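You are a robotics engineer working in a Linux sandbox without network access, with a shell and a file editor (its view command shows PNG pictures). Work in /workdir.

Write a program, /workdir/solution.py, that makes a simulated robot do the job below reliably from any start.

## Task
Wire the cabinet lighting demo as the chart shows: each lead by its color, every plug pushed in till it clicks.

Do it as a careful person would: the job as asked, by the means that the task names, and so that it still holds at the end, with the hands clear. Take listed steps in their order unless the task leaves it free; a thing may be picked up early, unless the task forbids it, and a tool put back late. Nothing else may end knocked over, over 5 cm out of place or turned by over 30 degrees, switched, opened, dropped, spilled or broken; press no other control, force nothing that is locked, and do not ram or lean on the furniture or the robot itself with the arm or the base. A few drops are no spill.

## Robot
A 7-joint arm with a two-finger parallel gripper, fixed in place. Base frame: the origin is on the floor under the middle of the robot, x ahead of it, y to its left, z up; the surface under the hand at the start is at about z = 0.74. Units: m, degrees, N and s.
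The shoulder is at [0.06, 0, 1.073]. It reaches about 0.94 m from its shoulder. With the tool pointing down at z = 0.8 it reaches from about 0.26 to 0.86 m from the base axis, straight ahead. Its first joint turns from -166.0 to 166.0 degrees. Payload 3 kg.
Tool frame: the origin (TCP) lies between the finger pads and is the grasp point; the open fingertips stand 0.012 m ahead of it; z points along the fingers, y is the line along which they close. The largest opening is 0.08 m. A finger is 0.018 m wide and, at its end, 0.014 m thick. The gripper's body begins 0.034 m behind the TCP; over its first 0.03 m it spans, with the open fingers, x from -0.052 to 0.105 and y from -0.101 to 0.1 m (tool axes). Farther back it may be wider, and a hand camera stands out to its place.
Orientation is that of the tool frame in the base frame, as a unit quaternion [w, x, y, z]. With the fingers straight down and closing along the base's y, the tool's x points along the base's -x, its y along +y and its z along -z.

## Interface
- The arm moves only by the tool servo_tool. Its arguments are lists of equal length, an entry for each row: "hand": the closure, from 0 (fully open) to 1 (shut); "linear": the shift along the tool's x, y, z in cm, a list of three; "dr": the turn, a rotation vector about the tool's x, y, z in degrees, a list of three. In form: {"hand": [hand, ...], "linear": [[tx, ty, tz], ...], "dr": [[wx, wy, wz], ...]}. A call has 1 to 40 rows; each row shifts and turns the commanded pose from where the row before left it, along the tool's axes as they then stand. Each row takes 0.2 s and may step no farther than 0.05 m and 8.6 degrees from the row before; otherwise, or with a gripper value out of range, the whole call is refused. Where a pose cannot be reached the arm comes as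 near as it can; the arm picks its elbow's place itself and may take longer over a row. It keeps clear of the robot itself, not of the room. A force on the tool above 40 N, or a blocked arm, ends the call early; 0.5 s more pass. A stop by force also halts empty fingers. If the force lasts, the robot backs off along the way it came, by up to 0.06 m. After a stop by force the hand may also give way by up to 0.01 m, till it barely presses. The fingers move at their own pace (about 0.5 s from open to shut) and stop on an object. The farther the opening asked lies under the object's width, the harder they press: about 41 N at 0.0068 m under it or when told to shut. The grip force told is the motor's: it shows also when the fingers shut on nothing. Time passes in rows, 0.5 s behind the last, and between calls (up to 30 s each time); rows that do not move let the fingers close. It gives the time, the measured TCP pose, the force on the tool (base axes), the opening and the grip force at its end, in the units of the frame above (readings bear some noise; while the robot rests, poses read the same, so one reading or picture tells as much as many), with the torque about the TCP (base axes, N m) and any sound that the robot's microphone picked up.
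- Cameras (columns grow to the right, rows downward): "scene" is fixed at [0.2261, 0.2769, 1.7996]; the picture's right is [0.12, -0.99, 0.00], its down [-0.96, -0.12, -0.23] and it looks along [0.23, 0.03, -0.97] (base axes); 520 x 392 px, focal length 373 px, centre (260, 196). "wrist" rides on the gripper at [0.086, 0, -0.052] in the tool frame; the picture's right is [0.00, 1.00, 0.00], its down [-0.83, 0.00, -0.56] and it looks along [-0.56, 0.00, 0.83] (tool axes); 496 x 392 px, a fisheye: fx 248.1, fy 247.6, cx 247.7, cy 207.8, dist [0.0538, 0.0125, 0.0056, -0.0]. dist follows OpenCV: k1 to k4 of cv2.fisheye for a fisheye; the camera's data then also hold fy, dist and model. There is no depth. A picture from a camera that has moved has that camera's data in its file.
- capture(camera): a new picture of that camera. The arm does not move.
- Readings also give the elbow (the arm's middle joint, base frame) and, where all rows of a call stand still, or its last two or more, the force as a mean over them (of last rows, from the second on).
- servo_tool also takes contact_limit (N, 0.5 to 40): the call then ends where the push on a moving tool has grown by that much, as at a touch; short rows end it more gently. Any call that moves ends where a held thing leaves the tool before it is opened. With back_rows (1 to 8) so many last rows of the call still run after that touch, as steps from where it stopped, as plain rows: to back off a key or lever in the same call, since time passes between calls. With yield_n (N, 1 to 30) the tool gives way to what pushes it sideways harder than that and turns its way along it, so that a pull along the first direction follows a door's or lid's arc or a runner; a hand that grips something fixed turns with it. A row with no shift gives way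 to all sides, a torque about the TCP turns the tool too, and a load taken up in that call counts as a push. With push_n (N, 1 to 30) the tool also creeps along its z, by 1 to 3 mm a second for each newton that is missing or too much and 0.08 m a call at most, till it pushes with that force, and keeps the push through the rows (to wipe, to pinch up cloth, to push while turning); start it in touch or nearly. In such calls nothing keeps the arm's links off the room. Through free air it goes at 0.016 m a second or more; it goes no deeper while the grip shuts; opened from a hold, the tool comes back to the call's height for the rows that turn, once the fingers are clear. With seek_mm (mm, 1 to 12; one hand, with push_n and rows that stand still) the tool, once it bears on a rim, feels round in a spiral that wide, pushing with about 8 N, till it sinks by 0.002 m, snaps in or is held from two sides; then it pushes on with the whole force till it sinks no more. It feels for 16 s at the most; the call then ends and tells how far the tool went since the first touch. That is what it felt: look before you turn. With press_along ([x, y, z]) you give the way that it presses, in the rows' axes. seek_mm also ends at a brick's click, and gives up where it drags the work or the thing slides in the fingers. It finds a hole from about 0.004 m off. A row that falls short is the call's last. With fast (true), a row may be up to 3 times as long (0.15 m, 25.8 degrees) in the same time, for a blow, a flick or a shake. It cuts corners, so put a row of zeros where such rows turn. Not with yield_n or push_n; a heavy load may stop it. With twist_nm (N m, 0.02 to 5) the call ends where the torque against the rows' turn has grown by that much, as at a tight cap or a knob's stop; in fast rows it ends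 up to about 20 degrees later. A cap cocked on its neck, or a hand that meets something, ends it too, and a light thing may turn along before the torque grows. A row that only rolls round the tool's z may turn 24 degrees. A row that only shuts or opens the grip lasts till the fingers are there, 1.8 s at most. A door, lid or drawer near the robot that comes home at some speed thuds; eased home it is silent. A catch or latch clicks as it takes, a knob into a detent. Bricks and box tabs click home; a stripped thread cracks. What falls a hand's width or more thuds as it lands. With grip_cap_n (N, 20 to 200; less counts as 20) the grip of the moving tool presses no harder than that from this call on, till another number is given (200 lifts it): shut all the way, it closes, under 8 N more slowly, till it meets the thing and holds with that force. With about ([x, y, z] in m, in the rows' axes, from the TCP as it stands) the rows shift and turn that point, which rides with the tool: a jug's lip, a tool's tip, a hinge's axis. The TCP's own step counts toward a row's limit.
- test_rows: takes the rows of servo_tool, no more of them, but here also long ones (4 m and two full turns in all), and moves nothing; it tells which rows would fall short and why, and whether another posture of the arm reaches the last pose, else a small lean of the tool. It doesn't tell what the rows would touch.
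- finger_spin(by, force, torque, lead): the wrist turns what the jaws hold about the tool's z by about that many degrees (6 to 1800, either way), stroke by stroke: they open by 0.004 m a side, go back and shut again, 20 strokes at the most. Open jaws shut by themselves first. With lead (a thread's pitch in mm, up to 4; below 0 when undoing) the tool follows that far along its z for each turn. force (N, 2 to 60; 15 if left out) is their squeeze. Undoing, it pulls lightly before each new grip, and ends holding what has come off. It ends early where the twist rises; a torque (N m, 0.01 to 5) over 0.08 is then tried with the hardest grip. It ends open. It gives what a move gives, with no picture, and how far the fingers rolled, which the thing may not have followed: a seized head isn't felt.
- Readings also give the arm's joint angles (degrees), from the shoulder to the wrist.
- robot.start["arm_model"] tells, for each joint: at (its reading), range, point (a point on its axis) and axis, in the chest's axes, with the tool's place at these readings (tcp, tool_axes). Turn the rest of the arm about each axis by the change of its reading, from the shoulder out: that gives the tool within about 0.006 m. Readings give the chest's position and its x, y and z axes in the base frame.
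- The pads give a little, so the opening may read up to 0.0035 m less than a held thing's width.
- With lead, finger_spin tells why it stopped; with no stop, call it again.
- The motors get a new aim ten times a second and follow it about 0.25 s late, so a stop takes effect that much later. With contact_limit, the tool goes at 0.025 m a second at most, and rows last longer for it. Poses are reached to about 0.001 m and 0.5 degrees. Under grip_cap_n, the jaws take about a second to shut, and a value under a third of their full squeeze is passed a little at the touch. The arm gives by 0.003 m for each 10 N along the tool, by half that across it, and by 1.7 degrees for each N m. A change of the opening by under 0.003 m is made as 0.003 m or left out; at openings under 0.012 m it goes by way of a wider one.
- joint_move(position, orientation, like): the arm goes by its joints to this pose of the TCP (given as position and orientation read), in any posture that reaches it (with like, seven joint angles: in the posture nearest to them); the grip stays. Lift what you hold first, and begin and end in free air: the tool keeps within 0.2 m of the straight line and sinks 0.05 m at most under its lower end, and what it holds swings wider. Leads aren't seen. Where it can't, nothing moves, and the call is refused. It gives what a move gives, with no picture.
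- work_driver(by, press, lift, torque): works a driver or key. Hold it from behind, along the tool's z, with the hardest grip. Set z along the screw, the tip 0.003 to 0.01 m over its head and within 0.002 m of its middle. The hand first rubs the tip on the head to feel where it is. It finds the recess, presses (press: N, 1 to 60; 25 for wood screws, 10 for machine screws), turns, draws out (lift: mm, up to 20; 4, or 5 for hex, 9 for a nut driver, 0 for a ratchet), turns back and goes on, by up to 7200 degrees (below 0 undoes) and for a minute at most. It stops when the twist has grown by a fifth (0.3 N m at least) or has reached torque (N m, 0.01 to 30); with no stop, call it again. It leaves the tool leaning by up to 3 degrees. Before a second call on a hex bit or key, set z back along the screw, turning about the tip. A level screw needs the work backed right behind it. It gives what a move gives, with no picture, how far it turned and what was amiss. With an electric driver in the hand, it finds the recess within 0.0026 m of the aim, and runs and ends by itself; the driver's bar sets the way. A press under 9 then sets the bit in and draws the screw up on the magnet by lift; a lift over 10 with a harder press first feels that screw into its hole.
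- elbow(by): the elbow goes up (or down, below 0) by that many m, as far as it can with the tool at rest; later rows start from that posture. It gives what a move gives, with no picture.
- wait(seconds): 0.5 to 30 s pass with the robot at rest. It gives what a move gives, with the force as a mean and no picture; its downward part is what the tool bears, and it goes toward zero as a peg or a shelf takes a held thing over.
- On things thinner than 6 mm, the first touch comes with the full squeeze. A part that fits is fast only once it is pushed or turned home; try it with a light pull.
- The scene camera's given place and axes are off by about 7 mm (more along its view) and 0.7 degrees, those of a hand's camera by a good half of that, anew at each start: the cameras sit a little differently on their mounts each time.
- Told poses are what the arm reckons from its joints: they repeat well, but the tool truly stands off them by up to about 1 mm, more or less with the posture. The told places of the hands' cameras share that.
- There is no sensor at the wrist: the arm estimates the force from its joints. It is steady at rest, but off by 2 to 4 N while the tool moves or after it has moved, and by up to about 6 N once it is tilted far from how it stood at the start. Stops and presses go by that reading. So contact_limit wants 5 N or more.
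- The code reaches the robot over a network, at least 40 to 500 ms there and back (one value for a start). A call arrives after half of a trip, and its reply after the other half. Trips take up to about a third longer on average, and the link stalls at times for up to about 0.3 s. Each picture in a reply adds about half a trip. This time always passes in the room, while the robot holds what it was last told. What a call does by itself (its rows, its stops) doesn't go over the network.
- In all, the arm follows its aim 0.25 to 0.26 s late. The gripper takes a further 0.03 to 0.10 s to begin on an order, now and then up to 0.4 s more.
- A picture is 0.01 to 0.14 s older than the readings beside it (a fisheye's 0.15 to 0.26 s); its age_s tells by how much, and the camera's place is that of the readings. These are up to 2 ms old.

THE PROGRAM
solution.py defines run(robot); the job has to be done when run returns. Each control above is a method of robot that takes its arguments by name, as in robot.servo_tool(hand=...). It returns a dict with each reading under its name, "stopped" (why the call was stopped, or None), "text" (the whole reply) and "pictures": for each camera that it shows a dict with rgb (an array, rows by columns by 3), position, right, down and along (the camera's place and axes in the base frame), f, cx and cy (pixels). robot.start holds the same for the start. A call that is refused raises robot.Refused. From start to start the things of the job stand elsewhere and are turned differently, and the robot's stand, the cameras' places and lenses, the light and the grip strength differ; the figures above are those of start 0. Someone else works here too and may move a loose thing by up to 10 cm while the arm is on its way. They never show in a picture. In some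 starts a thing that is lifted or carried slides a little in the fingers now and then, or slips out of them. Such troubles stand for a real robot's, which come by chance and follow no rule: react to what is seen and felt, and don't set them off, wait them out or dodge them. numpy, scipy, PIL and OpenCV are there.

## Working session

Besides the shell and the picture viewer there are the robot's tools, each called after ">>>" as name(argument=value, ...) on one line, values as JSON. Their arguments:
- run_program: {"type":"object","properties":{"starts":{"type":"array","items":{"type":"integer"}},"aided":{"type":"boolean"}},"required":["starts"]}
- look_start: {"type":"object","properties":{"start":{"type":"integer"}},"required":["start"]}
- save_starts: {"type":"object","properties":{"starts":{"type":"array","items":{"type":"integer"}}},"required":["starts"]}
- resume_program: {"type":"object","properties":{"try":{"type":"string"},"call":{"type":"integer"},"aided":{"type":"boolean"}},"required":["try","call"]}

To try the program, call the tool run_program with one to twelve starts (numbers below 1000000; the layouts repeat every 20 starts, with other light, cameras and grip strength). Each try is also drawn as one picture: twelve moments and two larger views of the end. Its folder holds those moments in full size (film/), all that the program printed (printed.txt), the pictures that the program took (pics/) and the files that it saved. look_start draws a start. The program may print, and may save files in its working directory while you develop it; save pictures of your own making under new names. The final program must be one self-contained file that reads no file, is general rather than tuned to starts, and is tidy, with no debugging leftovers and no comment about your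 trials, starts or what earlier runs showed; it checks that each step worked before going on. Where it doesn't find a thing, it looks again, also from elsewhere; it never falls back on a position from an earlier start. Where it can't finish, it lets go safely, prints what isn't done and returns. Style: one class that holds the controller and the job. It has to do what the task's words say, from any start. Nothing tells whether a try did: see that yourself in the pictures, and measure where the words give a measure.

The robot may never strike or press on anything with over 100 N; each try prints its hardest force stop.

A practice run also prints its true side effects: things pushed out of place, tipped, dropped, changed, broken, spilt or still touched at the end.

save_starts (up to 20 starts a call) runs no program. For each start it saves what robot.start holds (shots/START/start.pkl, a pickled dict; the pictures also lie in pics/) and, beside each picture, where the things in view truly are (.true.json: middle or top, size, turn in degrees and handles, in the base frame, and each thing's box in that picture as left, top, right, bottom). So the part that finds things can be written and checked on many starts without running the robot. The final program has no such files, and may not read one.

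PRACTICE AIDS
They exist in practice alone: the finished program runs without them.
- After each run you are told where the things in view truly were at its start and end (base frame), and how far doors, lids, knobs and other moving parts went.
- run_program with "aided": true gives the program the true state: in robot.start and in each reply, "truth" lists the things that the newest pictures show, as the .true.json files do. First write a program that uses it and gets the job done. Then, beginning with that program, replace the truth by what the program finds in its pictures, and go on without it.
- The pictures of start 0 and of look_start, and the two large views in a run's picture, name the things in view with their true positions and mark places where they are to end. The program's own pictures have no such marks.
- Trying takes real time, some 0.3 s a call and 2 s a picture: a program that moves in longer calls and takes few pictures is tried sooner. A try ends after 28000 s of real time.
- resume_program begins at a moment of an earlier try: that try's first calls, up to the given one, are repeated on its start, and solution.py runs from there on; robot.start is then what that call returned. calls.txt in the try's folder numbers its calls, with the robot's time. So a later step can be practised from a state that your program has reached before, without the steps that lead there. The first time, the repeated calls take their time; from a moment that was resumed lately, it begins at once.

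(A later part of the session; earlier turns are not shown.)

```bash
cd /workdir; cat src/20_eyes.py src/30_row.py src/40_plugs.py src/50_cords.py src/90_tail.py | cut -c1-200 | head -c 29000
```

```text
    # ---------------------------------------------------------------- pictures

    def view_of(self, picture):
        axes = np.array([picture["right"], picture["down"], picture["along"]]).T
        return SimpleNamespace(
            rgb=np.asarray(picture["rgb"], np.float32), position=np.array(picture["position"]),
            axes=Rotation.from_matrix(axes).as_matrix(), centre=np.array([picture["cx"], picture["cy"]]),
            focal=np.array([picture["f"], picture.get("fy", picture["f"])]), dist=picture.get("dist"),
            tool=(self.position, self.axes), opening=self.width, colours=None, hidden=None)

    def look(self, camera="wrist"):
        self.take(self.robot.wait(seconds=0.5))
        return self.view_of(self.robot.capture(camera=camera)["pictures"][camera])

    def eye(self, view):
        """The camera's place and axes; those of the wrist camera are set right for its mount."""
        if view.dist is None:
            return view.position, view.axes
        return view.position + view.axes @ self.mount[:3], view.axes @ self.turn(self.mount[3:])

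    def project(self, view, points):
        position, axes = self.eye(view)
        seen = (np.asarray(points, float) - position) @ axes
        if view.dist is None:
            return seen[..., :2] / np.maximum(seen[..., 2:], 1e-3) * view.focal + view.centre
        radius = np.maximum(np.linalg.norm(seen[..., :2], axis=-1), 1e-12)
        angle = np.arctan2(radius, seen[..., 2])
        bent = angle * np.polyval([*view.dist[::-1], 1], angle ** 2)
        return seen[..., :2] * (bent / radius)[..., None] * view.focal + view.centre

    @staticmethod
    def sample(image, pixels, outside=0):
        flat = np.ascontiguousarray(pixels.reshape(-1, pixels.shape[-2], 2), np.float32)
        values = cv2.remap(image, flat, None, cv2.INTER_LINEAR, borderValue=outside)
        return values.reshape(pixels.shape[:-1] + image.shape[2:])

    @staticmethod
    def plane(corner, across, down, size, step):
        """A grid of points, size[0] along across by size[1] along down."""
        i, j = np.meshgrid(np.arange(0, size[0], step), np.arange(0, size[1], step))
        return corner + i[..., None] * np.asarray(across) + j[..., None] * np.asarray(down)

    def hidden(self, view):
        """1 where the picture shows the hand itself or lies outside the lens, else 0."""
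        if view.hidden is None:
            view.hidden = np.zeros(view.rgb.shape[:2], np.float32)
            if view.dist is not None:
                position, axes = view.tool
                body = np.array([(x, y, -0.033) for x in (0.024, -0.07) for y in np.linspace(-0.1, 0.1, 21)])
                strips = [body[[k, k + 1, k + 21, k + 22]] for k in range(20)]
                for part in strips + [self.box_edges(*box) for box in self.finger_boxes(view.opening)]:
                    outline = cv2.convexHull(self.project(view, position + part @ axes.T).round().astype(np.int32))
                    cv2.fillConvexPoly(view.hidden, outline, 1)
                v, u = np.indices(view.hidden.shape)
                view.hidden[np.hypot(u - view.centre[0], v - view.centre[1]) > 1.17 * view.focal[0]] = 1
        return view.hidden

    @staticmethod
    def tints(rgb):
        """For each lead's colour: how surely each pixel has it, and how much of it."""
        red, green, blue = np.moveaxis(rgb.astype(np.float32), -1, 0)
        a, b = red - (green + blue) / 2, 0.866 * (green - blue)
        chroma, hue = np.hypot(a, b), (np.degrees(np.arctan2(b, a)) + 30) % 360 - 30
        bright = np.maximum(np.maximum(red, green), blue) + 12
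        maps = {}
        for name, (low, high) in HUES.items():
            spare = np.clip(max(low - WOOD_HUE, WOOD_HUE - high) / 2, 0, 30)
            match, wide = (np.clip((np.minimum(hue - low, high - hue) + more) / 4 + 0.5, 0, 1) for more in (0, spare))
            least = 0.22 if high < 90 else 0.13
            maps[name] = SimpleNamespace(sure=match * np.clip((chroma / bright - least) / 0.14, 0, 1),
                                         chroma=match * chroma, shaded=match * chroma * (150 / bright) ** 0.7,
                                         glancing=wide * chroma)
        return maps

    def colours(self, view):
        if view.colours is None:
            view.colours = self.tints(cv2.GaussianBlur(view.rgb, (0, 0), 0.6) / self.white)
        return view.colours

    # ---------------------------------------------------------------- the devices

    def row_guess(self, views):
        """How well the devices' tops match at the likeliest place of the row, that place and its heading."""
        step, corner = 0.005, np.array([-1.3, -1.3, TABLE_Z])
        layers = []
        for view in views:
            tops, roof = (self.project(view, self.plane(corner + h * UP, (1, 0, 0), (0, 1, 0), (2.6, 2.6), step))
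                          for h in (DEVICES[0, 1, 2], CABINET[1, 2]))
            seen = self.sample(self.hidden(view), tops, 1) < 0.5
            grey = self.sample(view.rgb, tops).min(-1)
            grey[~seen] = np.median(view.rgb.min(-1))
            red, green, blue = np.moveaxis(self.sample(view.rgb, roof), -1, 0)
            layers.append((grey, ((green > 1.2 * red + 2) & (green > 0.95 * blue)).astype(np.float32)))
        s, n = np.meshgrid(np.arange(-0.03, 0.635, step), np.arange(-0.02, 0.08, step))
        pattern = np.zeros(s.shape, np.float32)
        for (low, high), shade in zip(DEVICES, (-1.5, 1, 1, 1)):
            pattern[(s > low[0]) & (s < high[0]) & (n > low[1]) & (n < high[1])] = shade
        roof_s, roof_n = ((CABINET.mean(0)[:2] + (0.03, 0.02)) / step).astype(int)
        guesses = []
        for heading in np.radians(np.arange(-150, 150, 1.5)):
            ahead = np.array([np.cos(heading), np.sin(heading)])
            right = np.array([ahead[1], -ahead[0]])
            start = 0.3 * ahead - right
            warp = np.c_[right, ahead, (start - corner[:2]) / step]
            flags = dict(flags=cv2.INTER_LINEAR | cv2.WARP_INVERSE_MAP, borderMode=cv2.BORDER_REPLICATE)
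            score = 0
            for grey, teal in layers:
                match = cv2.matchTemplate(cv2.warpAffine(grey, warp, (360, 140), **flags), pattern,
                                          cv2.TM_CCOEFF_NORMED)
                roof = cv2.blur(cv2.warpAffine(teal, warp, (420, 160), **flags), (34, 14))
                roof = roof[roof_n:roof_n + match.shape[0], roof_s:roof_s + match.shape[1]]
                score = score + np.maximum(match + 0.3 * roof, 0) ** 3
            _, best, _, (i, j) = cv2.minMaxLoc(score)
            place = start + (i * step + 0.03) * right + (j * step + 0.02) * ahead
            guesses.append((np.cbrt(best / len(views)), np.r_[place, TABLE_Z], heading))
        return max(guesses, key=lambda guess: guess[0])

    def find_row(self):
        """Finds the row roughly, then makes sure of it from above with the wrist camera."""
        views = [self.view_of(picture) for picture in self.robot.start["pictures"].values()]
        ends = np.array([(0, 0, 0), (SOCKET_S[-1], 0, 0)])
        for sweep in (0, 0, 0, 25, 0, -25, 0, 60, 0, -60, 0):
            self.set_row(*self.row_guess(views)[1:])
            expected, middle = self.world(ends), self.world((0.42, -0.03, 0)) * (1, 1, 0)
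            ahead = self.turn(np.radians(sweep) * UP) @ self.unit(middle)
            position = np.clip(np.linalg.norm(middle), 0.45, 0.7) * ahead + (TABLE_Z + 0.37) * UP
            axes = self.hand_axes(ahead, 10)
            self.swing(position, axes, self.posture(position, axes), np.inf)
            view = self.look()
            score, origin, heading = self.row_guess([view])
            self.set_row(origin, heading)
            if score > 0.72 and np.linalg.norm(self.world(ends) - expected, axis=1).max() < 0.06:
                table = self.project(view, self.plane(self.world((0.1, -0.15, 0)), *self.row.T[:2], (0.6, 0.13), 0.004))
                grey = np.median(self.sample(view.rgb, table)[self.sample(self.hidden(view), table, 1) < 0.5], 0)
                self.white = grey / grey.mean()
                return
            views = [view, self.look("scene")]
        raise Trouble("the row of devices is nowhere to be seen")

    def chart_readings(self, view):
        """Counts the orders of colours met by level lines that cross all twelve lead ends on the chart."""
        pixels = self.project(view, self.plane(self.world((-0.2, 0.2, 0.3)), self.row[:, 0], -UP, (1.1, 0.28), 0.001))
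        rgb = cv2.blur(self.sample(view.rgb, pixels), (3, 5))
        paper = cv2.medianBlur(rgb.astype(np.uint8), 61) + 1.0
        strokes = np.array([tint.chroma for tint in self.tints(150 * rgb / paper).values()])
        pale = (paper / self.white).min(-1)
        pale = (pale > 0.72 * np.percentile(pale, 97)) & (self.sample(self.hidden(view), pixels, 1) < 0.5)
        labels = np.where(pale & (strokes.max(0) > 18), strokes.argmax(0), -1)
        columns, names, readings = np.arange(labels.shape[1]), list(HUES), Counter()
        for slope, level in product(np.arange(-0.24, 0.25, 0.03), range(-40, 320, 2)):
            line = labels[np.clip(level + slope * (columns - 550), 0, len(labels) - 1).astype(int), columns]
            starts = np.flatnonzero(np.diff(line, prepend=-2))
            runs = [(start + width / 2, line[start]) for start, width in zip(starts, np.diff(starts))
                    if line[start] >= 0 and width >= 3]
            for first in range(len(runs) - 11):
                places, colours = zip(*runs[first:first + 12])
                if (np.bincount(colours, minlength=6) == 2).all() and np.diff(places).max() < 3 * np.diff(places).min():
                    readings[tuple(names[k] for k in colours)] += 1
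        return readings

    def read_chart(self):
        """Reads which colour goes into each socket; the chart shows them in the order of the row."""
        readings = Counter()
        for s, n, h, bearing in ((0.36, -0.02, 0.3, 0), (0.24, 0, 0.28, 0), (0.48, 0, 0.28, 10), (0.36, -0.1, 0.3, 0),
                                 (0.1, -0.02, 0.3, -10), (0.56, -0.04, 0.3, 0)):
            self.travel(*self.first_pose([(self.world((s, n - back, h)), self.hand_axes(self.heading(bearing), 35))
                                          for back in (0, 0.04, 0.08, 0.12)], room=0.03))
            readings += self.chart_readings(self.look())
            for order, votes in readings.most_common(1):
                if votes >= 8 and votes > 0.8 * sum(readings.values()):
                    self.wanted = order
                    return
        raise Trouble("the chart can't be read")

    def holes(self, view):
        """The pixels of round dark spots on the devices' fronts."""
        step = 0.0005
        middle = self.local(self.eye(view)[0])[0]
        points = self.plane(self.world((middle - 0.25, 0, 0.06)), self.row[:, 0], -UP, (0.5, 0.06), step)
        pixels = self.project(view, points)
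        grey = self.sample(view.rgb.max(-1), pixels)
        seen = cv2.erode((self.sample(self.hidden(view), pixels, 1) < 0.5).astype(np.uint8), np.ones((25, 25))) > 0
        soft = cv2.GaussianBlur(grey, (0, 0), 1.8)
        ring = np.array([np.roll(soft, (round(12 * np.sin(a)), round(12 * np.cos(a))), (0, 1))
                         for a in np.arange(12) * np.pi / 6])
        dark = seen * (1 - cv2.GaussianBlur(grey, (0, 0), 2.5) / (ring.min(0) + 1)) * (ring.min(0) > 0.75 * ring.max(0))
        dark = dark.astype(np.float32)
        found = []
        for j, i in np.argwhere((dark > 0.3) & (dark == cv2.dilate(dark, np.ones((15, 15)))))[:60]:
            if min(i, j) >= 11 and j + 11 < grey.shape[0] and i + 11 < grey.shape[1]:
                patch = np.s_[j - 11:j + 12, i - 11:i + 12]
                level = np.median(ring[:, j, i])
                weight = np.clip(0.85 * level - grey[patch], 0, 0.4 * level)
                found.append(self.project(view, np.tensordot(weight, points[patch], 2) / weight.sum()))
        return np.array(found).reshape(-1, 2)

    def name_holes(self, view, holes, leeway):
        """Pairs spots with sockets, by the shift of the whole row that explains most of them."""
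        if len(holes) < 2:
            return []
        grid = np.arange(-leeway, leeway + 1e-6, 0.002)
        shifts = np.array(list(product(grid, grid, grid[np.abs(grid) < 0.009]))) @ self.row.T
        sockets = self.sockets[1:] + shifts[:, None]
        metres = np.linalg.norm(sockets - self.eye(view)[0], axis=-1) / view.focal[0]
        gaps = np.linalg.norm(self.project(view, sockets)[:, :, None] - holes, axis=-1) * metres[..., None]
        score = np.maximum(1 - (gaps.min(-1) / 0.004) ** 2, 0).sum(-1) - 10 * np.linalg.norm(shifts, axis=-1)
        best = gaps[score.argmax()]
        pairs = [(k + 1, holes[best[k].argmin()]) for k in range(len(best)) if best[k].min() < 0.003]
        return pairs if len(pairs) >= (3 if leeway > 0.005 else 2) else []

    def adjust(self, views, sightings):
        """Fits the camera's mount, the row and each socket's place to the sightings."""
        origin, heading = self.origin, np.arctan2(self.row[1, 1], self.row[0, 1])
        nominal = np.c_[SOCKET_S, np.zeros(12), np.full(12, SOCKET_H)]

        def misfit(x):
            self.mount = x[:6]
            self.set_row(origin + x[6:9], heading + x[9])
            self.sockets = self.world(nominal + x[10:].reshape(12, 3))
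            errors = [(self.project(view, self.sockets[[k for k, _ in pairs]]) - [p for _, p in pairs]).ravel() / 0.4
                      for view, pairs in zip(views, sightings) if pairs]
            return np.r_[np.concatenate(errors), x[:3] / 0.004, x[3:6] / 0.007,
                         (self.origin[2] - TABLE_Z) / 0.0007, x[10:] / 0.0007]

        fit = least_squares(misfit, np.r_[self.mount, np.zeros(40)], x_scale=1e-3, loss="soft_l1", f_scale=2)
        return 0.4 * np.median(np.abs(misfit(fit.x)[:-43]))

    def survey(self):
        """Measures the sockets, and with them how the wrist camera sits on its mount."""
        self.sockets = self.world(np.c_[SOCKET_S, np.zeros(12), np.full(12, SOCKET_H)])
        views = []
        for shift in (0, 0.03, -0.03):
            for s, bearing, tilt in ((0.74, 0, 20), (0.60, -22, 20), (0.56, 22, 18), (0.42, 0, 18),
                                     (0.28, -22, 15), (0.26, 22, 15), (0.10, 0, 15)):
                self.travel(*self.first_pose(
                    [(self.world((s + shift, -back, 0.11)), self.hand_axes(self.heading(bearing), tilt + more))
                     for back in (0.07, 0.09, 0.12, 0.15) for more in (0, -8, 8)], room=0.03))
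                views.append(self.look())
            for leeway in (0.024, 0.004):
                sightings = [self.name_holes(view, self.holes(view), leeway) for view in views]
                counts = np.bincount([k for pairs in sightings for k, _ in pairs], minlength=12)
                if counts.sum() < 16:
                    break
                error = self.adjust(views, sightings)
            else:
                if error < 0.5 and (counts[1:] > 0).all():
                    return views
        raise Trouble("the sockets could not be measured")

    # ---------------------------------------------------------------- the plugs

    def plug_at(self, centre, ahead):
        side = self.unit(np.cross(UP, ahead))
        return SimpleNamespace(centre=np.array(centre, float), axes=np.array([ahead, side, np.cross(ahead, side)]).T)

    @staticmethod
    def overlaps(plug, centre):
        return (np.abs((centre - plug.centre) @ plug.axes) < 1.7 * BODY)[:2].all()

    def outline(self, view, plug, grow=0.0):
        """The pixels of the plug's body, grown by that much."""
        corners = plug.centre + (np.array(list(product((-1, 1), repeat=3))) * (BODY + grow)) @ plug.axes.T
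        mask = np.zeros(view.rgb.shape[:2], np.float32)
        hull = cv2.convexHull((8 * self.project(view, corners)).round().astype(np.int32))
        return cv2.fillConvexPoly(mask, hull, 1, shift=3)

    def loose_plugs(self, view, colour):
        """The plugs of that colour that lie on the table in this view, the surest first."""
        step = 0.001
        middle = self.local(self.eye(view)[0])
        points = self.plane(self.world((middle[0] - 0.3, -0.42, BODY[2])), *self.row.T[:2], (0.6, 0.46), step)
        pixels = self.project(view, points)
        own = self.colours(view)[colour].sure * (1 - self.hidden(view))
        for k in self.plugged:
            if self.wanted[k] == colour:
                own = own * (1 - self.outline(view, self.seated(k), 0.003))
        others = sum(tint.sure for name, tint in self.colours(view).items() if name != colour)
        own, others = self.sample(own, pixels), self.sample(np.minimum(others, 1), pixels)
        place = self.local(points)
        own[(place[..., 1] > -0.003) & (place[..., 0] > DEVICES[-1, 0, 0] - 0.035)] = 0
        evidence = np.maximum(own, 0.5 * others)

        x, y = np.meshgrid(np.arange(-26, 27), np.abs(np.arange(-14, 15)))
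        pattern = (1.0 * ((np.abs(x) <= 13) & (y <= 5)) + 2.5 * ((x < -14) & (x > -24) & (y <= 2))
                   - 0.6 * ((np.abs(x) <= 14) & (y >= 10)) - 1.5 * ((x >= 19) & (y <= 6))
                   - 0.6 * ((x < -18) & (y >= 7) & (y <= 11)))
        pattern = (pattern / pattern[pattern > 0].sum()).astype(np.float32)
        thick = cv2.blur(own, (9, 9))
        guesses = []
        for _ in range(8):
            _, most, _, spot = cv2.minMaxLoc(thick)
            if most < 0.62:
                break
            cv2.circle(thick, spot, 13, 0, -1)
            best = []
            for angle in np.radians(np.arange(0, 360, 7.5)):
                spin = np.array([[np.cos(angle), -np.sin(angle)], [np.sin(angle), np.cos(angle)]])
                patch = cv2.warpAffine(evidence, np.c_[spin, spot - spin @ (40, 19)], (81, 39),
                                       flags=cv2.INTER_LINEAR | cv2.WARP_INVERSE_MAP)
                _, score, _, (i, j) = cv2.minMaxLoc(cv2.matchTemplate(patch, pattern, cv2.TM_CCORR))
                best.append((score, angle, *(spot + spin @ (i - 14, j - 5))))
            guesses.append(max(best))
        plugs = []
        for score, angle, i, j in sorted(guesses, reverse=True):
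            centre = points[0, 0] + self.row @ (i * step, j * step, 0)
            if score > 0.45 and not any(self.overlaps(plug, centre) for plug in plugs):
                plug = self.fit_plug([view], colour, self.plug_at(centre, self.heading(np.degrees(angle) - 90)),
                                     (0.005, 0.005, 0.0003, 0.01, 0.01, 0.2))
                plug.score = score
                if (plug.fit > 0.35 and self.local(plug.centre)[1] < -0.005
                        and not any(self.overlaps(other, plug.centre) for other in plugs)):
                    plugs.append(plug)
        return plugs

    def seated(self, socket):
        """Where a plug stands when it is home in that socket."""
        return self.plug_at(self.sockets[socket] - BODY[0] * self.row[:, 1], self.row[:, 1])

    def rim_edges(self, view, colour, plug, reach, held):
        """Points along the body's outline, their outward normals and the colour's edge near each."""
        corners = np.array(list(product((-1, 1), repeat=3))) * (BODY - EDGE_RADIUS)
        pixels = self.project(view, plug.centre + corners @ plug.axes.T)
        hull = cv2.convexHull(pixels.astype(np.float32), returnPoints=False).ravel()
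        points, normals = [], []
        for a, b in zip(hull, np.roll(hull, -1)):
            along = pixels[b] - pixels[a]
            normal = self.unit(along[::-1] * (1, -1))
            normal *= np.sign(normal @ (pixels[a] - pixels.mean(0)))
            count = int(np.linalg.norm(along) / 1.5) + 1
            points += [corners[a] + (corners[b] - corners[a]) * (k + 0.5) / count for k in range(count)]
            normals += [normal] * count
        points, normals = np.array(points), np.array(normals)
        rim = self.rim(view, plug, points, normals)
        steps = np.arange(-reach - 3, reach + 3.01, 0.25)
        tint = self.colours(view)[colour]
        chroma = self.sample(tint.glancing if held else tint.shaded, rim[:, None] + steps[:, None] * normals[:, None])
        inside = np.array([chroma[:, k - 10:k].mean(1) for k in range(12, len(steps) - 12)]).T
        outside = np.array([chroma[:, k + 1:k + 11].mean(1) for k in range(12, len(steps) - 12)]).T
        at = (inside - outside).argmax(1)
        rows = np.arange(len(at))
        near = at[:, None] + 12 + np.arange(-8, 9)
        fall = np.maximum(chroma[rows[:, None], near - 1] - chroma[rows[:, None], near + 1], 0) ** 2 + 1e-9
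        edges = rim + ((fall * steps[near]).sum(1) / fall.sum(1))[:, None] * normals
        inside, outside = inside[rows, at], outside[rows, at]
        good = (inside > max(8, 0.3 * np.median(inside))) & (outside < 0.55 * inside)
        if not held:
            good &= self.sample(self.hidden(view), edges[None], 1)[0] < 0.5
        return points[good], normals[good], edges[good], len(good)

    def rim(self, view, plug, points, normals):
        points = plug.centre + points @ plug.axes.T
        bulge = EDGE_RADIUS * view.focal[0] / np.linalg.norm(points - self.eye(view)[0], axis=-1)
        return self.project(view, points) + bulge[:, None] * normals

    def fit_plug(self, views, colour, guess, leeway, held=False):
        """Fits the plug's outline to its colour's edges; leeway is how far each of six ways may be off."""
        def moved(x):
            x = x * leeway
            return SimpleNamespace(centre=guess.centre + guess.axes @ x[:3], axes=guess.axes @ self.turn(x[3:]))

        def misfit(x, found):
            return np.concatenate([((self.rim(view, moved(x), points, normals) - edges) * normals).sum(1)
                                   for view, (points, normals, edges, _) in zip(views, found)])

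        x = np.zeros(6)
        for reach in (7, 5, 4, 3, 2, 2):
            found = [self.rim_edges(view, colour, moved(x), reach, held) for view in views]
            for _ in range(3):
                errors = misfit(x, found)
                slopes = np.array([misfit(x + 0.01 * e, found) - errors for e in np.eye(6)]).T / 0.01
                weights = 1 / (1 + (errors / (0.35 * reach)) ** 2)
                x = x - np.linalg.solve(slopes.T * weights @ slopes + np.eye(6), slopes.T @ (weights * errors) + x)
        plug, errors = moved(x), np.abs(misfit(x, found))
        parts = np.split(errors, np.cumsum([len(points) for points, *_ in found])[:-1])
        plug.fit = min((part < 1.0).sum() / count for part, (*_, count) in zip(parts, found))
        return plug

    def trace(self, view, colour, plug):
        """Follows the cord over the table from the plug's back: points CORD_STEP apart."""
        tints = self.colours(view)
        own = tints[colour].sure * (1 - self.hidden(view))
        evidence = np.maximum(own, 0.4 * np.minimum(sum(tint.sure for tint in tints.values()), 1))
        kinks, bends = (grid.ravel() for grid in np.meshgrid(np.linspace(-0.4, 0.4, 9), np.linspace(-1, 1, 9)))
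        point = (plug.centre - (BODY[0] + CORD_STEP) * plug.axes[:, 0]) * (1, 1, 0) + (self.origin[2] + 0.003) * UP
        angle, path, seen, doubt = np.arctan2(-plug.axes[1, 0], -plug.axes[0, 0]), [point], 1, 0
        while len(path) < 40 and doubt < 16 and self.local(point)[1] > -0.33:
            angles = angle + kinks[:, None] + bends[:, None] * np.linspace(0, 1, 12)
            steps = np.stack([np.cos(angles), np.sin(angles), 0 * angles], -1) * CORD_STEP / 2
            arcs = point + np.cumsum(steps, 1)
            scores = self.sample(evidence, self.project(view, arcs)) @ np.linspace(1, 0.5, 12)
            best = (scores - 2 * kinks ** 2 - 0.7 * bends ** 2).argmax()
            point, angle = arcs[best, 1], angles[best, 2]
            path.append(point)
            here = self.sample(evidence, self.project(view, point[None, None]))[0, 0]
            seen, doubt = (len(path), 0) if here > 0.5 else (seen, doubt + (1 if here > 0.2 else 4))
        return np.array(path[:seen])

    def study(self, view, colour, plug):
        """A loose plug with its cord, what else is in the picture, and the leads that lie over it."""
        cord = self.trace(view, colour, plug)
        tints = self.colours(view)
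        itself = self.outline(view, plug, 0.002)
        wide = 0.011 * view.focal[0] / np.linalg.norm(plug.centre - view.position)
        cv2.polylines(itself, [self.project(view, cord).round().astype(np.int32)], False, 1, int(wide))
        strange = sum(tint.sure for name, tint in tints.items() if name != colour) + tints[colour].sure * (1 - itself)
        top = plug.centre + np.arange(0.012, -0.013, -CORD_STEP)[:, None] * plug.axes[:, 0] + BODY[2] * plug.axes[:, 2]
        spine = np.vstack([top, cord])
        fine = np.linspace(spine[:-1], spine[1:], 4, endpoint=False, axis=1)
        over = np.array([self.sample(cv2.GaussianBlur(tint.sure, (0, 0), 0.7) - tints[colour].sure,
                                     self.project(view, fine)).max(1) for tint in tints.values()])
        over = (over > 0.5) & (over == cv2.dilate(over, np.ones((11, 3))))
        covers = {name: np.flatnonzero(places).max() - len(top)
                  for name, places in zip(tints, over) if name != colour and places.any()}
        strange = np.minimum(strange, 1).astype(np.float32)
        nose = top[0] + np.arange(-0.01, 0.022, 0.001)[:, None] * plug.axes[:, 0]
        nose_covered = self.sample(strange, self.project(view, nose[None])).sum() > 1.2
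        disc = cv2.getStructuringElement(cv2.MORPH_ELLIPSE, (int(0.8 * wide) | 1,) * 2)
        return SimpleNamespace(colour=colour, plug=plug, view=view, cord=cord, covers=covers, nose_covered=nose_covered,
                               strange=strange, bulky=cv2.morphologyEx(strange, cv2.MORPH_OPEN, disc))

    def clutter(self, end, pose, opening, tread=0.2):
        """Square millimetres of other plugs and cords in the fingers' way; a cord under them counts by tread."""
        position, axes = pose
        side = axes[:, 1]
        middle = (position + 0.006 * axes[:, 2]) * (1, 1, 0) + self.origin[2] * UP
        x, y = np.meshgrid(np.arange(-0.012, 0.0121, 0.001), np.arange(-0.038, 0.0381, 0.001))
        low_way = np.interp(np.abs(y) - opening / 2, (0, 0.004, 0.014, 0.017), (1, tread, tread, 0))
        high_way = np.interp(np.abs(y) - opening / 2, (0.017, 0.02), (1, 0))
        points = middle + x[..., None] * np.cross(side, UP) + y[..., None] * side
        low, high = (self.project(end.view, points + h * UP) for h in (0.003, 0.016))
        cords = max((self.sample(end.strange, pixels, 0.3) * low_way).sum() for pixels in (low, high))
        plugs = (self.sample(end.bulky, (low + high) / 2) * high_way).sum()
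        return cords + plugs + 40 * sum(np.linalg.norm(position - spot) < 0.012 for spot in self.blocked)



def run(robot):
    Wiring(robot).run()
```

```bash
cd /workdir; cat dev/dbg.py; cat dev/sum.sh; cat dev/mkres.py; cat dev/g2.py; cat dev/h3.py; ls
```

```text
import pickle, time, builtins
PIN_TIP=0.024
LOG=open('log.txt','w',buffering=1)
def log(*a): builtins.print(*a,file=LOG)
def print(*a): log('***',*a); builtins.print(*a)
class Dbg(Wiring):
    n=0
    def look(self,camera='wrist'):
        v=super().look(camera); Dbg.n+=1; v.id=Dbg.n
        d=dict(v.__dict__); d['rgb']=v.rgb.astype(np.uint8)
        pickle.dump((d,self.state()),open('v%03d.pkl'%Dbg.n,'wb'))
        return v
    def state(self): return {k:getattr(self,k) for k in ('mount','white','origin','row','sockets','wanted','plugged','loose','lies_under','shifts','tows','setbacks','doubtful','blocked','clicked')}
    def take(self,r):
        self.clock=r.get('clock'); self.force=np.array(r.get('mean force',r['force']))
        if r.get('stopped') and 'sank' not in r['stopped']: log('  STOP t%.0f'%self.clock,r['stopped'][11:70],'w',r['grip_width'],'F',r['force'],self.local(r['position']).round(3))
        if r.get('heard') and r['heard']!='snap': log('  HEARD t%.0f'%self.clock,r['heard'])
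        return super().take(r)
    def adjust(self,v,s):
        e=super().adjust(v,s); log('adjust %.2f'%e,[len(x) for x in s],(self.mount*1e3).round(1),self.origin.round(4),'%.2f'%np.degrees(np.arctan2(self.row[1,1],self.row[0,1]))); return e
    def row_guess(self,v):
        g=super().row_guess(v); log('row %.2f'%g[0],g[1].round(3),np.degrees(g[2]).round(1)); return g
    def chart_readings(self,v):
        R=super().chart_readings(v); log('chart',[(''.join(c[0] for c in k),n) for k,n in R.most_common(3)]); return R
    def P(self,p): return '(%.3f %.3f b%.0f f%.2f s%.2f)'%(*self.local(p.centre)[:2],self.bearing(p.axes[:,0]),p.fit,getattr(p,'score',0))
    def scan(self,*a):
        super().scan(*a); log('scan',a,'v%d'%Dbg.n,{c[0]:[self.local(p)[:2].round(2).tolist() for p in L] for c,L in self.loose.items()})
    def find_lead(self,c):
        plugs,v=super().find_lead(c); log('%s t%.0f v%d'%(c.upper(),self.clock,v.id),*[self.P(p) for p in plugs]); return plugs,v
    def plan_grasp(self,end,socket):
        p=super().plan_grasp(end,socket)
        log(' take',self.P(end.plug),'v%d'%end.view.id,'->',socket,'cord',len(end.cord),{k:int(v) for k,v in end.covers.items()},p and 'clut %.0f tilt %d back %.0f sw %d op %.0f'%(p.clutter,p.tilt,p.back*1e3,p.swivel,p.opening*1e3)); return p
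    def plan_tow(self,end):
        p=super().plan_tow(end); log(' tow',p and ('%.1f %.0f'%(p.cost,p.clutter),self.local(p.pose[0]).round(3),(p.pull@self.row).round(3),self.local(p.place).round(3))); return p
    def fit_plug(self,views,c,g,l,held=False):
        p=super().fit_plug(views,c,g,l,held)
        if len(views)==2: log('  hover v%d'%Dbg.n,((p.centre-g.centre)@g.axes*1e3).round(1),np.degrees(self.rotvec(g.axes.T@p.axes)).round(0),'fit %.2f'%p.fit)
        return p
    def grip(self,o):
        super().grip(o)
        if o==0: log('  shut w%.1f h%.1f'%(self.width*1e3,self.local(self.position)[2]*1e3))
    def lay_aside(self,end,plan,s):
        log(' aside %.3f'%s); return super().lay_aside(end,plan,s)
    def check_hold(self,c,held):
        h=super().check_hold(c,held); self.held=h
        log('  hold v%d d'%Dbg.n,((h.centre-held.centre)@held.axes*1e3).round(1),np.degrees(self.rotvec(held.axes.T@h.axes)).round(1),'fit %.2f'%h.fit,'w',self.width,'F',(self.force@self.row).round(0))
        pickle.dump((held,h,c),open('h%03d.pkl'%Dbg.n,'wb')); return h
    def insert(self,c,held,socket):
        self.socket=socket; return super().insert(c,held,socket)
    def tip(self): return ((self.position+self.axes@(self.held.centre+PIN_TIP*self.held.axes[:,0])-self.sockets[self.socket])@self.row*1e3).round(1)
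    def pushed(self,name,f,x):
        a=self.tip(); t=self.clock; c=self.clicks; f(x)
        log('  '+name,a,'->',self.tip(),'%.1fs'%(self.clock-t),(self.force@self.row).round(0),'OK' if self.clicks>c else 'NO SNAP')
    def push(self,x): self.pushed('push',super().push,x)
    def seek(self,x): self.pushed('seek',super().seek,x)
    def grasp(self,end,plan,**k):
        self.held=super().grasp(end,plan,**k)
        if end.nose_covered: log('  nose')
        return self.held
    def reseat(self,c,k): self.socket=k; return super().reseat(c,k)
    def seating(self,view,k):
        p=super().seating(view,k)
        log(' seat',k,'v%d'%view.id,*(['None'] if p is None else [((p.centre-self.seated(k).centre)@self.row*1e3).round(1),'b%.0f fit %.2f'%(self.bearing(p.axes[:,0]),p.fit)])); return p
#!/usr/bin/env python3
import sys,glob,re
for d in sorted(glob.glob(f'/workdir/runs/{sys.argv[1]}_start*'),key=lambda d:int(d.split('start')[1])):
    L=open(d+'/log.txt').read().splitlines(); T='\n'.join(L)
    print('==',d.split('/')[-1],L[-1],'tows',T.count(' tow ('),'asides',T.count(' aside'),'pushes',T.count(' push'),'seeks',T.count(' seek'),'OK' if 'All twelve' in T else 'FAIL')
    n=0
    for i,l in enumerate(L):
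        show=False
        if 'STOP' in l and ('40 N' in l or not re.search(r'shut w|STOP|  push',L[i+1]) ): show=True
        if re.search(r'HEARD|\*\*\*|NO SNAP',l) and 'All twelve' not in l: show=True
        if l.endswith('None') and 'tow None' not in l and 'seat' not in l: show=True
        m=re.search(r'(hold|hover) v\d+ d? ?\[(.*?)\] \[(.*?)\] fit (\S+)',l)
        if m and (float(m[4])<0.45 or max(abs(float(x)) for x in m[2].split())>2.6 or abs(float(m[3].split()[1]))>(5 if m[1]=='hold' else 9)): show=True
        m=re.search(r'seat .*\[(.*?)\].*fit (\S+)',l)
        if m and (float(m[2])<0.5 or float(m[1].split()[1])<-0.5): show=True
        if show:
            n+=1
            if n<=int(sys.argv[2] if len(sys.argv)>2 else 12): print(re.sub(r' +',' ',l.replace('the force on the tool','F').replace('changed by as much as was','chg'))[:130])
    if n>12: print('  ...',n)
# usage: mkres.py run viewid bodyfile : builds solution.py that resumes with the state at that view
import sys,pickle,base64,subprocess,os,json
run,i,body=sys.argv[1],int(sys.argv[2]),sys.argv[3]
d,st=pickle.load(open(f'/workdir/runs/{run}/v{i:03d}.pkl','rb'))
s=int(run.split('start')[1].split('_')[0])%20
S=pickle.load(open(f'/workdir/shots/{s}/start.pkl','rb'))
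keep={k:S[k] for k in ('arm_model','chest position')}
hf=f'/workdir/runs/{run}/h{i:03d}.pkl'
H=pickle.load(open(hf,'rb')) if os.path.exists(hf) else None
blob=base64.b64encode(pickle.dumps((st,keep,H))).decode()
open('/workdir/dev/_res.py','w').write(f'''
import base64
def resumed(robot,opening=0):
    st,keep,H=pickle.loads(base64.b64decode("{blob}"))
    r=SimpleNamespace(start={{**robot.start,**keep}})
    w=Dbg(r); w.robot=robot; w.__dict__.update(st); w.opening=opening
    if H: w.held=H[1]; w.colour=H[2]
    return w
'''+open(body).read())
subprocess.run(['/workdir/build.sh','dev/_res.py'])
from off import *
import sys
n=int(sys.argv[1]); ims=[]
for a in sys.argv[2:]:
    r,i=a.split(':'); w,v=mk(r,int(i)); im=np.ascontiguousarray(u8(v.rgb)[::-1,::-1]); cv2.putText(im,a,(5,20),0,0.6,(0,255,255),2); ims.append(im)
save('g.png',grid(ims,n))
from off import *
import sys
ims=[]
for a in sys.argv[1:]:
    run,i=a.split(':'); i=int(i); w,v=mk(run,i); held,h,c=pickle.load(open(f'/workdir/runs/{run}/h{i:03d}.pkl','rb'))
    P,A=v.tool; k=4
    raw=np.ascontiguousarray(up(u8(v.rgb*1.5),k))
    cx,cy=w.project(v,P).astype(int)
    sl=np.s_[(cy-65)*k:(cy+35)*k,(cx-25)*k:(cx+25)*k]
    col=[]
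    for x in (held,h):
        im=draw(w,v,[SimpleNamespace(centre=P+A@x.centre,axes=A@x.axes)],k,raw.copy())
        col.append(np.ascontiguousarray(cv2.addWeighted(im,0.35,raw,0.65,0)[sl][::-1,::-1]))
    cv2.putText(col[0],a[4:],(5,20),0,0.6,(0,255,255),2); cv2.putText(col[1],'%.2f'%h.fit,(5,20),0,0.6,(0,255,255),2)
    ims.append(np.vstack(col))
save('g.png',grid(ims,8))
__pycache__
build.sh
dev
pics
runs
shots
solution.py
src
start0
```

```bash
cd /workdir; sed -n '/GREEN/,$p' runs/016_start55/log.txt | grep -n "" | sed -n 1,90p | cut -c1-170 | grep -A40 -m1 "> 11"; echo ------; grep -B12 -A30 -m1 "did not click" runs/016_start50/log.txt | cut -c1-170
```

```text
24: take (0.630 -0.098 b-9 f0.87 s1.00) v40 -> 11 cord 40 {} clut 0 tilt 20 back 5 sw 0 op 26
25:  hover v41 [0.1 0.3 0.2] [-1.  3. -0.] fit 0.83
26:  shut w11.2 h16.4
27:  hold v42 d [-0.2 -0.7  0.9] [ 0.  -0.2 -0.2] fit 0.88 w 0.0112 F [ 0. -2. -1.]
28:  STOP t430 row 8: the force on the tool changed by as much as was aske w 0.0112 F [-2.7, 0.0, 0.8] [ 0.79  -0.028  0.04 ]
29:  seek [-0.   1.2  0.3] -> [-0.2  4.2  0.4] 9.3s [ -2. -11.   1.] NO SNAP
30:  push [-0.2  4.2  0.4] -> [-0.   6.3  0.3] 4.0s [ 8. -9. -2.] NO SNAP
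31:  STOP t445 row 3: the force on the tool changed by as much as was aske w 0.0112 F [-5.0, -4.4, -1.0] [ 0.789 -0.024  0.04 ]
32:  hold v43 d [-0.2  0.1 -0.1] [-0.  -0.1 -0.2] fit 0.89 w 0.0112 F [ 0.  0. -1.]
33:  seek [-0.5 -5.  -0.1] -> [-0.2  6.2  0.1] 24.4s [ 1. -6. -2.] NO SNAP
34:  push [-0.2  6.2  0.1] -> [-0.2  6.3  0.2] 2.2s [ 3. -7.  0.] NO SNAP
35:  hold v44 d [ 0.1 -0.2 -0.1] [-0.1 -0.3  0.2] fit 0.88 w 0.0112 F [ 0. -1. -0.]
36:  seek [ 0.  -4.1 -0.3] -> [-0.2  3.5  0.6] 9.9s [-1. -8. -0.] NO SNAP
37:  push [-0.2  3.5  0.6] -> [-0.2  3.6  0.6] 1.9s [ 2. -7. -0.] NO SNAP
38:*** Trying again: the green plug did not click in lights PLINTH.
39: seat 11 v45 None
40:GREEN t511 v46 (0.775 -0.047 b-45 f0.89 s0.99)
41: take (0.773 -0.048 b-44 f0.91 s0.99) v47 -> 11 cord 25 {} None
42: tow None
43:*** Trying again: the green plug can't be taken where it lies.
44:ORANGE t529 v49 (0.323 -0.073 b2 f0.89 s1.00) (0.403 -0.067 b8 f0.89 s1.00)
45: take (0.323 -0.073 b2 f0.89 s1.00) v49 -> 4 cord 37 {} clut 0 tilt 15 back 5 sw 0 op 26
46:  hover v50 [ 0.7  0.6 -1.3] [-4. -4. -1.] fit 0.86
47:  shut w11.2 h15.8
48:  hold v51 d [ 0.4 -0.5  1.3] [-0.  -2.5 -0.2] fit 0.88 w 0.0112 F [ 1. -2. -0.]
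49:  STOP t559 row 18: the force on the tool changed by as much as was ask w 0.0112 F [-1.6, -1.1, -0.5] [ 0.351 -0.017  0.04 ]
50:  push [-0.8  3.5 -0.5] -> [-0.5 11.1 -0.5] 4.4s [-0. -2. -0.] OK
51:ORANGE t565 v52 (0.404 -0.067 b9 f0.88 s1.00)
52: take (0.404 -0.067 b9 f0.88 s1.00) v52 -> 5 cord 40 {} clut 0 tilt 15 back 5 sw 0 op 26
53:  hover v53 [-0.3  0.6  0.5] [-2.  1. -1.] fit 0.58
54:  shut w11.2 h16.3
55:  hold v54 d [ 1.2 -0.6 -0.5] [ 0.  -1.1  0.2] fit 0.86 w 0.0112 F [ 0. -0. -0.]
56:  push [-0.1  3.9 -0.4] -> [-0.3 11.  -0.5] 4.3s [ -2. -24.   4.] OK
57:PURPLE t604 v55 (0.163 -0.148 b25 f0.88 s0.98) (0.235 -0.114 b25 f0.89 s1.00)
58: take (0.163 -0.148 b25 f0.88 s0.98) v55 -> 0 cord 40 {} clut 1 tilt 15 back 9 sw 0 op 26
59:  hover v56 [ 0.6  0.7 -1.2] [-1. -2.  0.] fit 0.84
60:  shut w11.2 h16.3
61:  hold v57 d [ 1.  -0.9  1.3] [-0.2 -2.3  0.2] fit 0.88 w 0.0112 F [ 1. -1. -0.]
62:  STOP t639 row 18: the force on the tool changed by as much as was ask w 0.0112 F [-2.5, -3.0, -0.5] [ 0.068 -0.022  0.04 ]
63:  push [-0.6  3.9 -0.5] -> [-0.8 11.4 -0.7] 4.3s [ 0. -4. -0.] OK
64:PURPLE t647 v58 (0.232 -0.106 b-36 f0.89 s0.99)
------
  STOP t308 row 18: the force on the tool changed by as much as was ask w 0.011 F [-5.2, 0.2, 2.7] [ 0.531 -0.018  0.039]
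  push [0.  3.  0.1] -> [-0.3  9.8  0.1] 4.3s [-4. -4.  3.] OK
GREEN t315 v33 (0.599 -0.206 b6 f0.43 s0.97)
 take (0.599 -0.206 b6 f0.43 s0.97) v33 -> 11 cord 40 {} clut 1 tilt 20 back 9 sw 0 op 26
  hover v34 [-0.5  0.   1.5] [ 1.  3. -0.] fit 0.51
  shut w11.0 h18.3
  hold v35 d [ 1.3 -0.9 -0.6] [ 0.  -9.7 -0. ] fit 0.73 w 0.0107 F [-1.  1.  1.]
  seek [-3.4 -2.9  1.3] -> [-4.1 -2.1  1.1] 12.7s [ 1.  1. -0.] NO SNAP
  hold v36 d [ 1.   0.5 -0.2] [0.  0.9 0.3] fit 0.84 w 0.0107 F [ 0.  2. -1.]
  seek [-0.5 -4.9  0.3] -> [-1.1  0.3  0.8] 12.6s [-1.  2. -0.] NO SNAP
  hold v37 d [ 0.8  0.4 -0.4] [ 0.  -0.7  0.2] fit 0.77 w 0.0107 F [-1.  2. -1.]
  seek [ 0.4 -4.4  0.3] -> [-0.8 -2.1  0.2] 12.6s [-1.  1. -2.] NO SNAP
*** Trying again: the green plug did not click in lights PLINTH.
  STOP t407 row 8: the force on the tool changed by as much as was aske w 0.0107 F [1.6, 1.4, 0.1] [ 0.791 -0.085  0.019]
 seat 11 v38 None
GREEN t416 v39 (0.793 -0.076 b-39 f0.86 s0.99)
 take (0.792 -0.076 b-36 f0.89 s1.00) v40 -> 11 cord 40 {} clut 0 tilt 20 back 5 sw 0 op 26
  hover v41 [ 0.3  0.  -0.5] [1. 0. 0.] fit 0.78
  shut w11.0 h16.5
  hold v42 d [-0.5 -0.5  1.1] [ 0.  -0.8 -0.1] fit 0.78 w 0.011 F [-1. -0.  1.]
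  STOP t446 row 7: the force on the tool changed by as much as was aske w 0.011 F [-0.4, 0.4, 0.3] [ 0.79  -0.027  0.04 ]
  seek [0.5 1.3 0. ] -> [-0.4  8.7  0.5] 14.0s [-1. -7.  0.] NO SNAP
  push [-0.4  8.7  0.5] -> [-0.1 10.   0.3] 2.7s [ 5. -8. -3.] OK
ORANGE t475 v43 (0.291 -0.114 b-3 f0.88 s1.00) (0.371 -0.117 b-1 f0.88 s1.00)
 take (0.371 -0.117 b-1 f0.88 s1.00) v43 -> 5 cord 36 {} clut 0 tilt 15 back 5 sw 0 op 26
  hover v44 [-0.4  0.4  0.7] [-0.  5. -1.] fit 0.83
  shut w11.0 h16.6
  hold v45 d [ 0.3 -0.3 -0.2] [ 0.1  0.4 -0.1] fit 0.81 w 0.011 F [-1.  0.  1.]
  STOP t504 row 10: the force on the tool changed by as much as was ask w 0.011 F [-1.3, -1.5, 0.0] [ 0.443 -0.026  0.04 ]
  push [-0.4  3.3  0.3] -> [-0.3 10.3  0.2] 4.4s [ -2. -20.   5.] OK
ORANGE t516 v46 (0.293 -0.110 b32 f0.88 s1.00)
 take (0.293 -0.110 b32 f0.88 s1.00) v46 -> 4 cord 40 {} clut 0 tilt 15 back 5 sw 0 op 26
  hover v47 [-0.3  0.4  0.6] [ 1.  6. -1.] fit 0.84
  shut w11.0 h15.8
  hold v48 d [ 0.6 -0.5 -0.4] [ 0.2 -0.1  0.1] fit 0.84 w 0.011 F [-1.  2. -0.]
  push [-0.   3.1 -0.5] -> [-0.  10.9 -0.5] 4.5s [ -2. -21.   4.] OK
PURPLE t555 v49 (0.157 -0.116 b1 f0.88 s0.99) (0.237 -0.114 b2 f0.89 s1.00)
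 take (0.237 -0.114 b2 f0.89 s1.00) v49 -> 3 cord 37 {} clut 0 tilt 15 back 5 sw 0 op 26
  hover v50 [ 0.2 -0.  -0.3] [-0.  1. -1.] fit 0.83
  shut w11.0 h15.9
  hold v51 d [-0.1 -0.1  1. ] [ 0.2  1.6 -0. ] fit 0.80 w 0.011 F [1. 1. 1.]
  push [-0.3  3.3 -0.2] -> [-0.3 10.7 -0.3] 4.4s [ -2. -21.   6.] OK
PURPLE t594 v52 (0.159 -0.112 b31 f0.88 s0.99)
```

```bash
cd /workdir; grep -B14 -A50 -m1 "stopped on its way" runs/016_start46/log.txt | cut -c1-170
```

```text
 tow ('3.6 0', array([ 0.343, -0.203,  0.013]), array([-0.031, -0.051,  0.   ]), array([ 0.339, -0.21 ,  0.006]))
  shut w2.5 h13.8
PURPLE t760 v71 (0.249 -0.086 b-9 f0.62 s0.66) (0.347 -0.219 b-45 f0.88 s0.99)
 take (0.347 -0.219 b-46 f0.89 s1.00) v72 -> 3 cord 40 {} clut 0 tilt 15 back 5 sw 0 op 26
  hover v73 [ 0.3  0.2 -0.9] [1. 1. 0.] fit 0.88
  shut w11.2 h15.5
  hold v74 d [0.4 0.7 2. ] [-0.  -0.4  0. ] fit 0.73 w 0.0112 F [ 1. -1.  0.]
  push [-0.8  3.5  0.3] -> [-0.3 11.2 -0.3] 4.3s [ -1. -26.   4.] OK
PURPLE t808 v75 (0.252 -0.085 b-15 f0.49 s0.64)
 take (0.252 -0.085 b-15 f0.49 s0.64) v75 -> 0 cord 40 {'yellow': 22} clut 108 tilt 15 back 5 sw 0 op 26
 tow None
  hover v76 [ 0.1 -0.  -0.2] [-1.  2.  1.] fit 0.54
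  shut w11.2 h16.2
  STOP t829 row 12: the force on the tool changed by as much as was ask w 0.0112 F [2.7, -1.9, -1.3] [ 0.151 -0.068  0.057]
*** Trying again: the plug was stopped on its way.
 seat 0 v77 None
PURPLE t843 v78 (0.150 -0.098 b8 f0.40 s0.78)
 take (0.155 -0.097 b29 f0.38 s0.63) v79 -> 0 cord 40 {'yellow': 11} clut 169 tilt 15 back 5 sw -25 op 36
 tow ('6.3 0', array([ 0.186, -0.184,  0.013]), array([ 0.084, -0.033,  0.   ]), array([ 0.178, -0.175,  0.006]))
  shut w2.4 h13.0
PURPLE t870 v80 (0.198 -0.109 b3 f0.88 s0.95)
 take (0.197 -0.109 b3 f0.87 s0.97) v81 -> 0 cord 40 {'yellow': 10} clut 31 tilt 15 back 5 sw 0 op 19
 tow ('5.4 0', array([ 0.219, -0.181,  0.013]), array([ 0.069, -0.058,  0.   ]), array([ 0.226, -0.186,  0.006]))
  shut w2.5 h12.8
PURPLE t895 v82 (0.228 -0.181 b14 f0.87 s0.96)
 take (0.228 -0.181 b14 f0.87 s0.96) v82 -> 0 cord 40 {} clut 5 tilt 15 back 13 sw 12 op 31
  hover v83 [-0.3 -0.2  1. ] [-9.  3. -2.] fit 0.89
  shut w11.2 h17.5
  hold v84 d [0.6 0.3 0.3] [-0.   0.5  0.1] fit 0.46 w 0.0112 F [2. 1. 1.]
  STOP t927 row 9: the force on the tool changed by as much as was aske w 0.0112 F [-2.4, -2.5, 0.2] [ 0.07  -0.035  0.04 ]
  STOP t932 row 18: the force on the tool changed by as much as was ask w 0.0112 F [-2.9, -5.5, 0.7] [ 0.07  -0.028  0.041]
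  push [-0.6  2.1  0. ] -> [-0.4  9.2  0.2] 4.3s [ 2. -6.  1.] OK
 seat 0 v85 [-0.5  0.7  0.2] b-1 fit 0.82
 seat 1 v85 [-0.4  0.2  0.1] b0 fit 0.86
 seat 2 v85 [-1.  -5.4 -0.1] b-1 fit 0.92
 seat 2 v86 [ 0.2 -5.   0.1] b1 fit 0.87
 seat 3 v87 [-0.8  0.9 -0. ] b2 fit 0.87
 seat 4 v87 [-0.5  0.6  0. ] b1 fit 0.88
 seat 5 v87 [-0.4  0.5  0. ] b-1 fit 0.90
 seat 6 v88 [-0.2  1.2  0. ] b2 fit 0.89
 seat 7 v88 [-0.1  0.5 -0. ] b1 fit 0.88
 seat 8 v88 [-0.1  0.6 -0.1] b-3 fit 0.89
 seat 9 v89 [-0.5  0.5 -0.1] b3 fit 0.61
 seat 10 v89 [-0.4  0.7 -0.2] b-1 fit 0.88
 seat 11 v89 [ 0.5  0.8 -0.2] b-3 fit 0.63
*** Trying again: a plug is no longer home.
 seat 2 v90 [-0.1 -4.8  0.1] b0 fit 0.86
 take (0.258 -0.019 b0 f0.86 s0.00) v90 -> 2 cord 40 {'purple': 37} clut 52 tilt 15 back 5 sw 0 op 26
  hover v91 [ 0.6 -0.  -1.2] [ 4. -2.  0.] fit 0.86
  shut w11.2 h38.8
  STOP t971 row 15: the force on the tool changed by as much as was ask w 0.0112 F [-0.2, -4.4, 0.4] [ 0.259 -0.019  0.039]
  push [ 0.2  5.8 -1.1] -> [ 0.4 10.3 -0.7] 3.7s [ 3. -3.  0.] NO SNAP
  HEARD t974 pop
  hold v92 d [ 0.1  0.7 -0.8] [ 0.3 -3.7 -0.1] fit 0.86 w 0.0112 F [-1.  0. -1.]
  STOP t985 row 18: the force on the tool changed by as much as was ask w 0.0112 F [-1.9, -3.9, 1.9] [ 0.258 -0.017  0.041]
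  push [-0.5  3.7 -0.5] -> [-0.5 11.  -0.4] 4.2s [ 1. -4.  2.] OK
 seat 0 v93 [-0.4  1.   0.3] b-1 fit 0.82
 seat 1 v93 [-0.2  0.5  0.1] b0 fit 0.86
 seat 2 v93 [0.1 0.8 0.2] b1 fit 0.90
 seat 3 v94 [-0.7  1.2 -0.1] b2 fit 0.75
 seat 4 v94 [-0.3  0.6  0. ] b0 fit 0.88
 seat 5 v94 [-0.2  0.7 -0. ] b-1 fit 0.90
 seat 6 v95 [-0.4  1.1  0. ] b2 fit 0.89
 seat 7 v95 [-0.   0.5 -0.1] b0 fit 0.89
 seat 8 v95 [-0.4  0.5 -0.1] b-3 fit 0.90
```

```bash
cd /workdir/dev; python3 g2.py 3 016_start55:42 016_start55:43 016_start55:45 016_start50:35 016_start50:36 016_start50:37; grep -n "" ../runs/016_start55/calls.txt | awk '$0 ~ /4[2-9][0-9]\./' | cut -c1-150 | head -40; head -12 ../runs/016_start55/log.txt | cut -c1-220
```

```text
249:249 422.6 s servo_tool
250:250 424.5 s servo_tool
251:251 425.7 s wait
252:252 425.9 s capture
253:253 427.7 s servo_tool
254:254 430.0 s servo_tool
255:255 439.3 s servo_tool
256:256 443.3 s servo_tool
257:257 444.6 s servo_tool
258:258 446.3 s servo_tool
259:259 447.5 s wait
260:260 447.7 s capture
261:261 449.4 s servo_tool
262:262 473.8 s servo_tool
263:263 476.0 s servo_tool
264:264 478.3 s servo_tool
265:265 479.4 s servo_tool
266:266 480.6 s wait
267:267 480.7 s capture
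268:268 482.5 s servo_tool
269:269 492.4 s servo_tool
270:270 494.3 s servo_tool
271:271 496.4 s servo_tool
272:272 499.0 s servo_tool
row 0.84 [0.346 0.735 0.74 ] 45.0
row 0.99 [0.357 0.718 0.74 ] 45.0
chart [('pyypoorgbbrg', 92)]
adjust 0.06 [5, 7, 5, 7, 5, 4, 3] [ 0.7  2.   1.3  0.6  2.8 -0.8] [0.355 0.722 0.74 ] 45.04
adjust 0.07 [5, 7, 5, 7, 5, 4, 3] [ 0.7  2.   1.3  0.6  2.8 -0.8] [0.355 0.722 0.74 ] 45.05
scan () v13 {'r': [[0.84, -0.14], [0.77, -0.1]], 'o': [[0.4, -0.07], [0.32, -0.07]], 'y': [[0.13, -0.14], [0.04, -0.14]], 'g': [[0.35, -0.18], [0.43, -0.15]], 'b': [[0.63, -0.18], [0.55, -0.15]], 'p': [[0.16, -0.15], [0.
BLUE t56 v14 (0.549 -0.152 b-17 f0.89 s1.00) (0.626 -0.176 b-18 f0.89 s0.99)
 take (0.549 -0.152 b-17 f0.89 s1.00) v14 -> 8 cord 40 {} clut 0 tilt 15 back 5 sw 0 op 26
  hover v15 [ 0.9  0.7 -1.5] [ 0. -2. -1.] fit 0.86
  shut w11.2 h14.8
  hold v16 d [ 0.5 -0.8  1.2] [ 0.1 -0.1 -0.2] fit 0.88 w 0.0112 F [-1. -2. -1.]
  STOP t86 row 10: the force on the tool changed by as much as was ask w 0.0112 F [-3.3, -1.7, 0.3] [ 0.575 -0.025  0.039]
```

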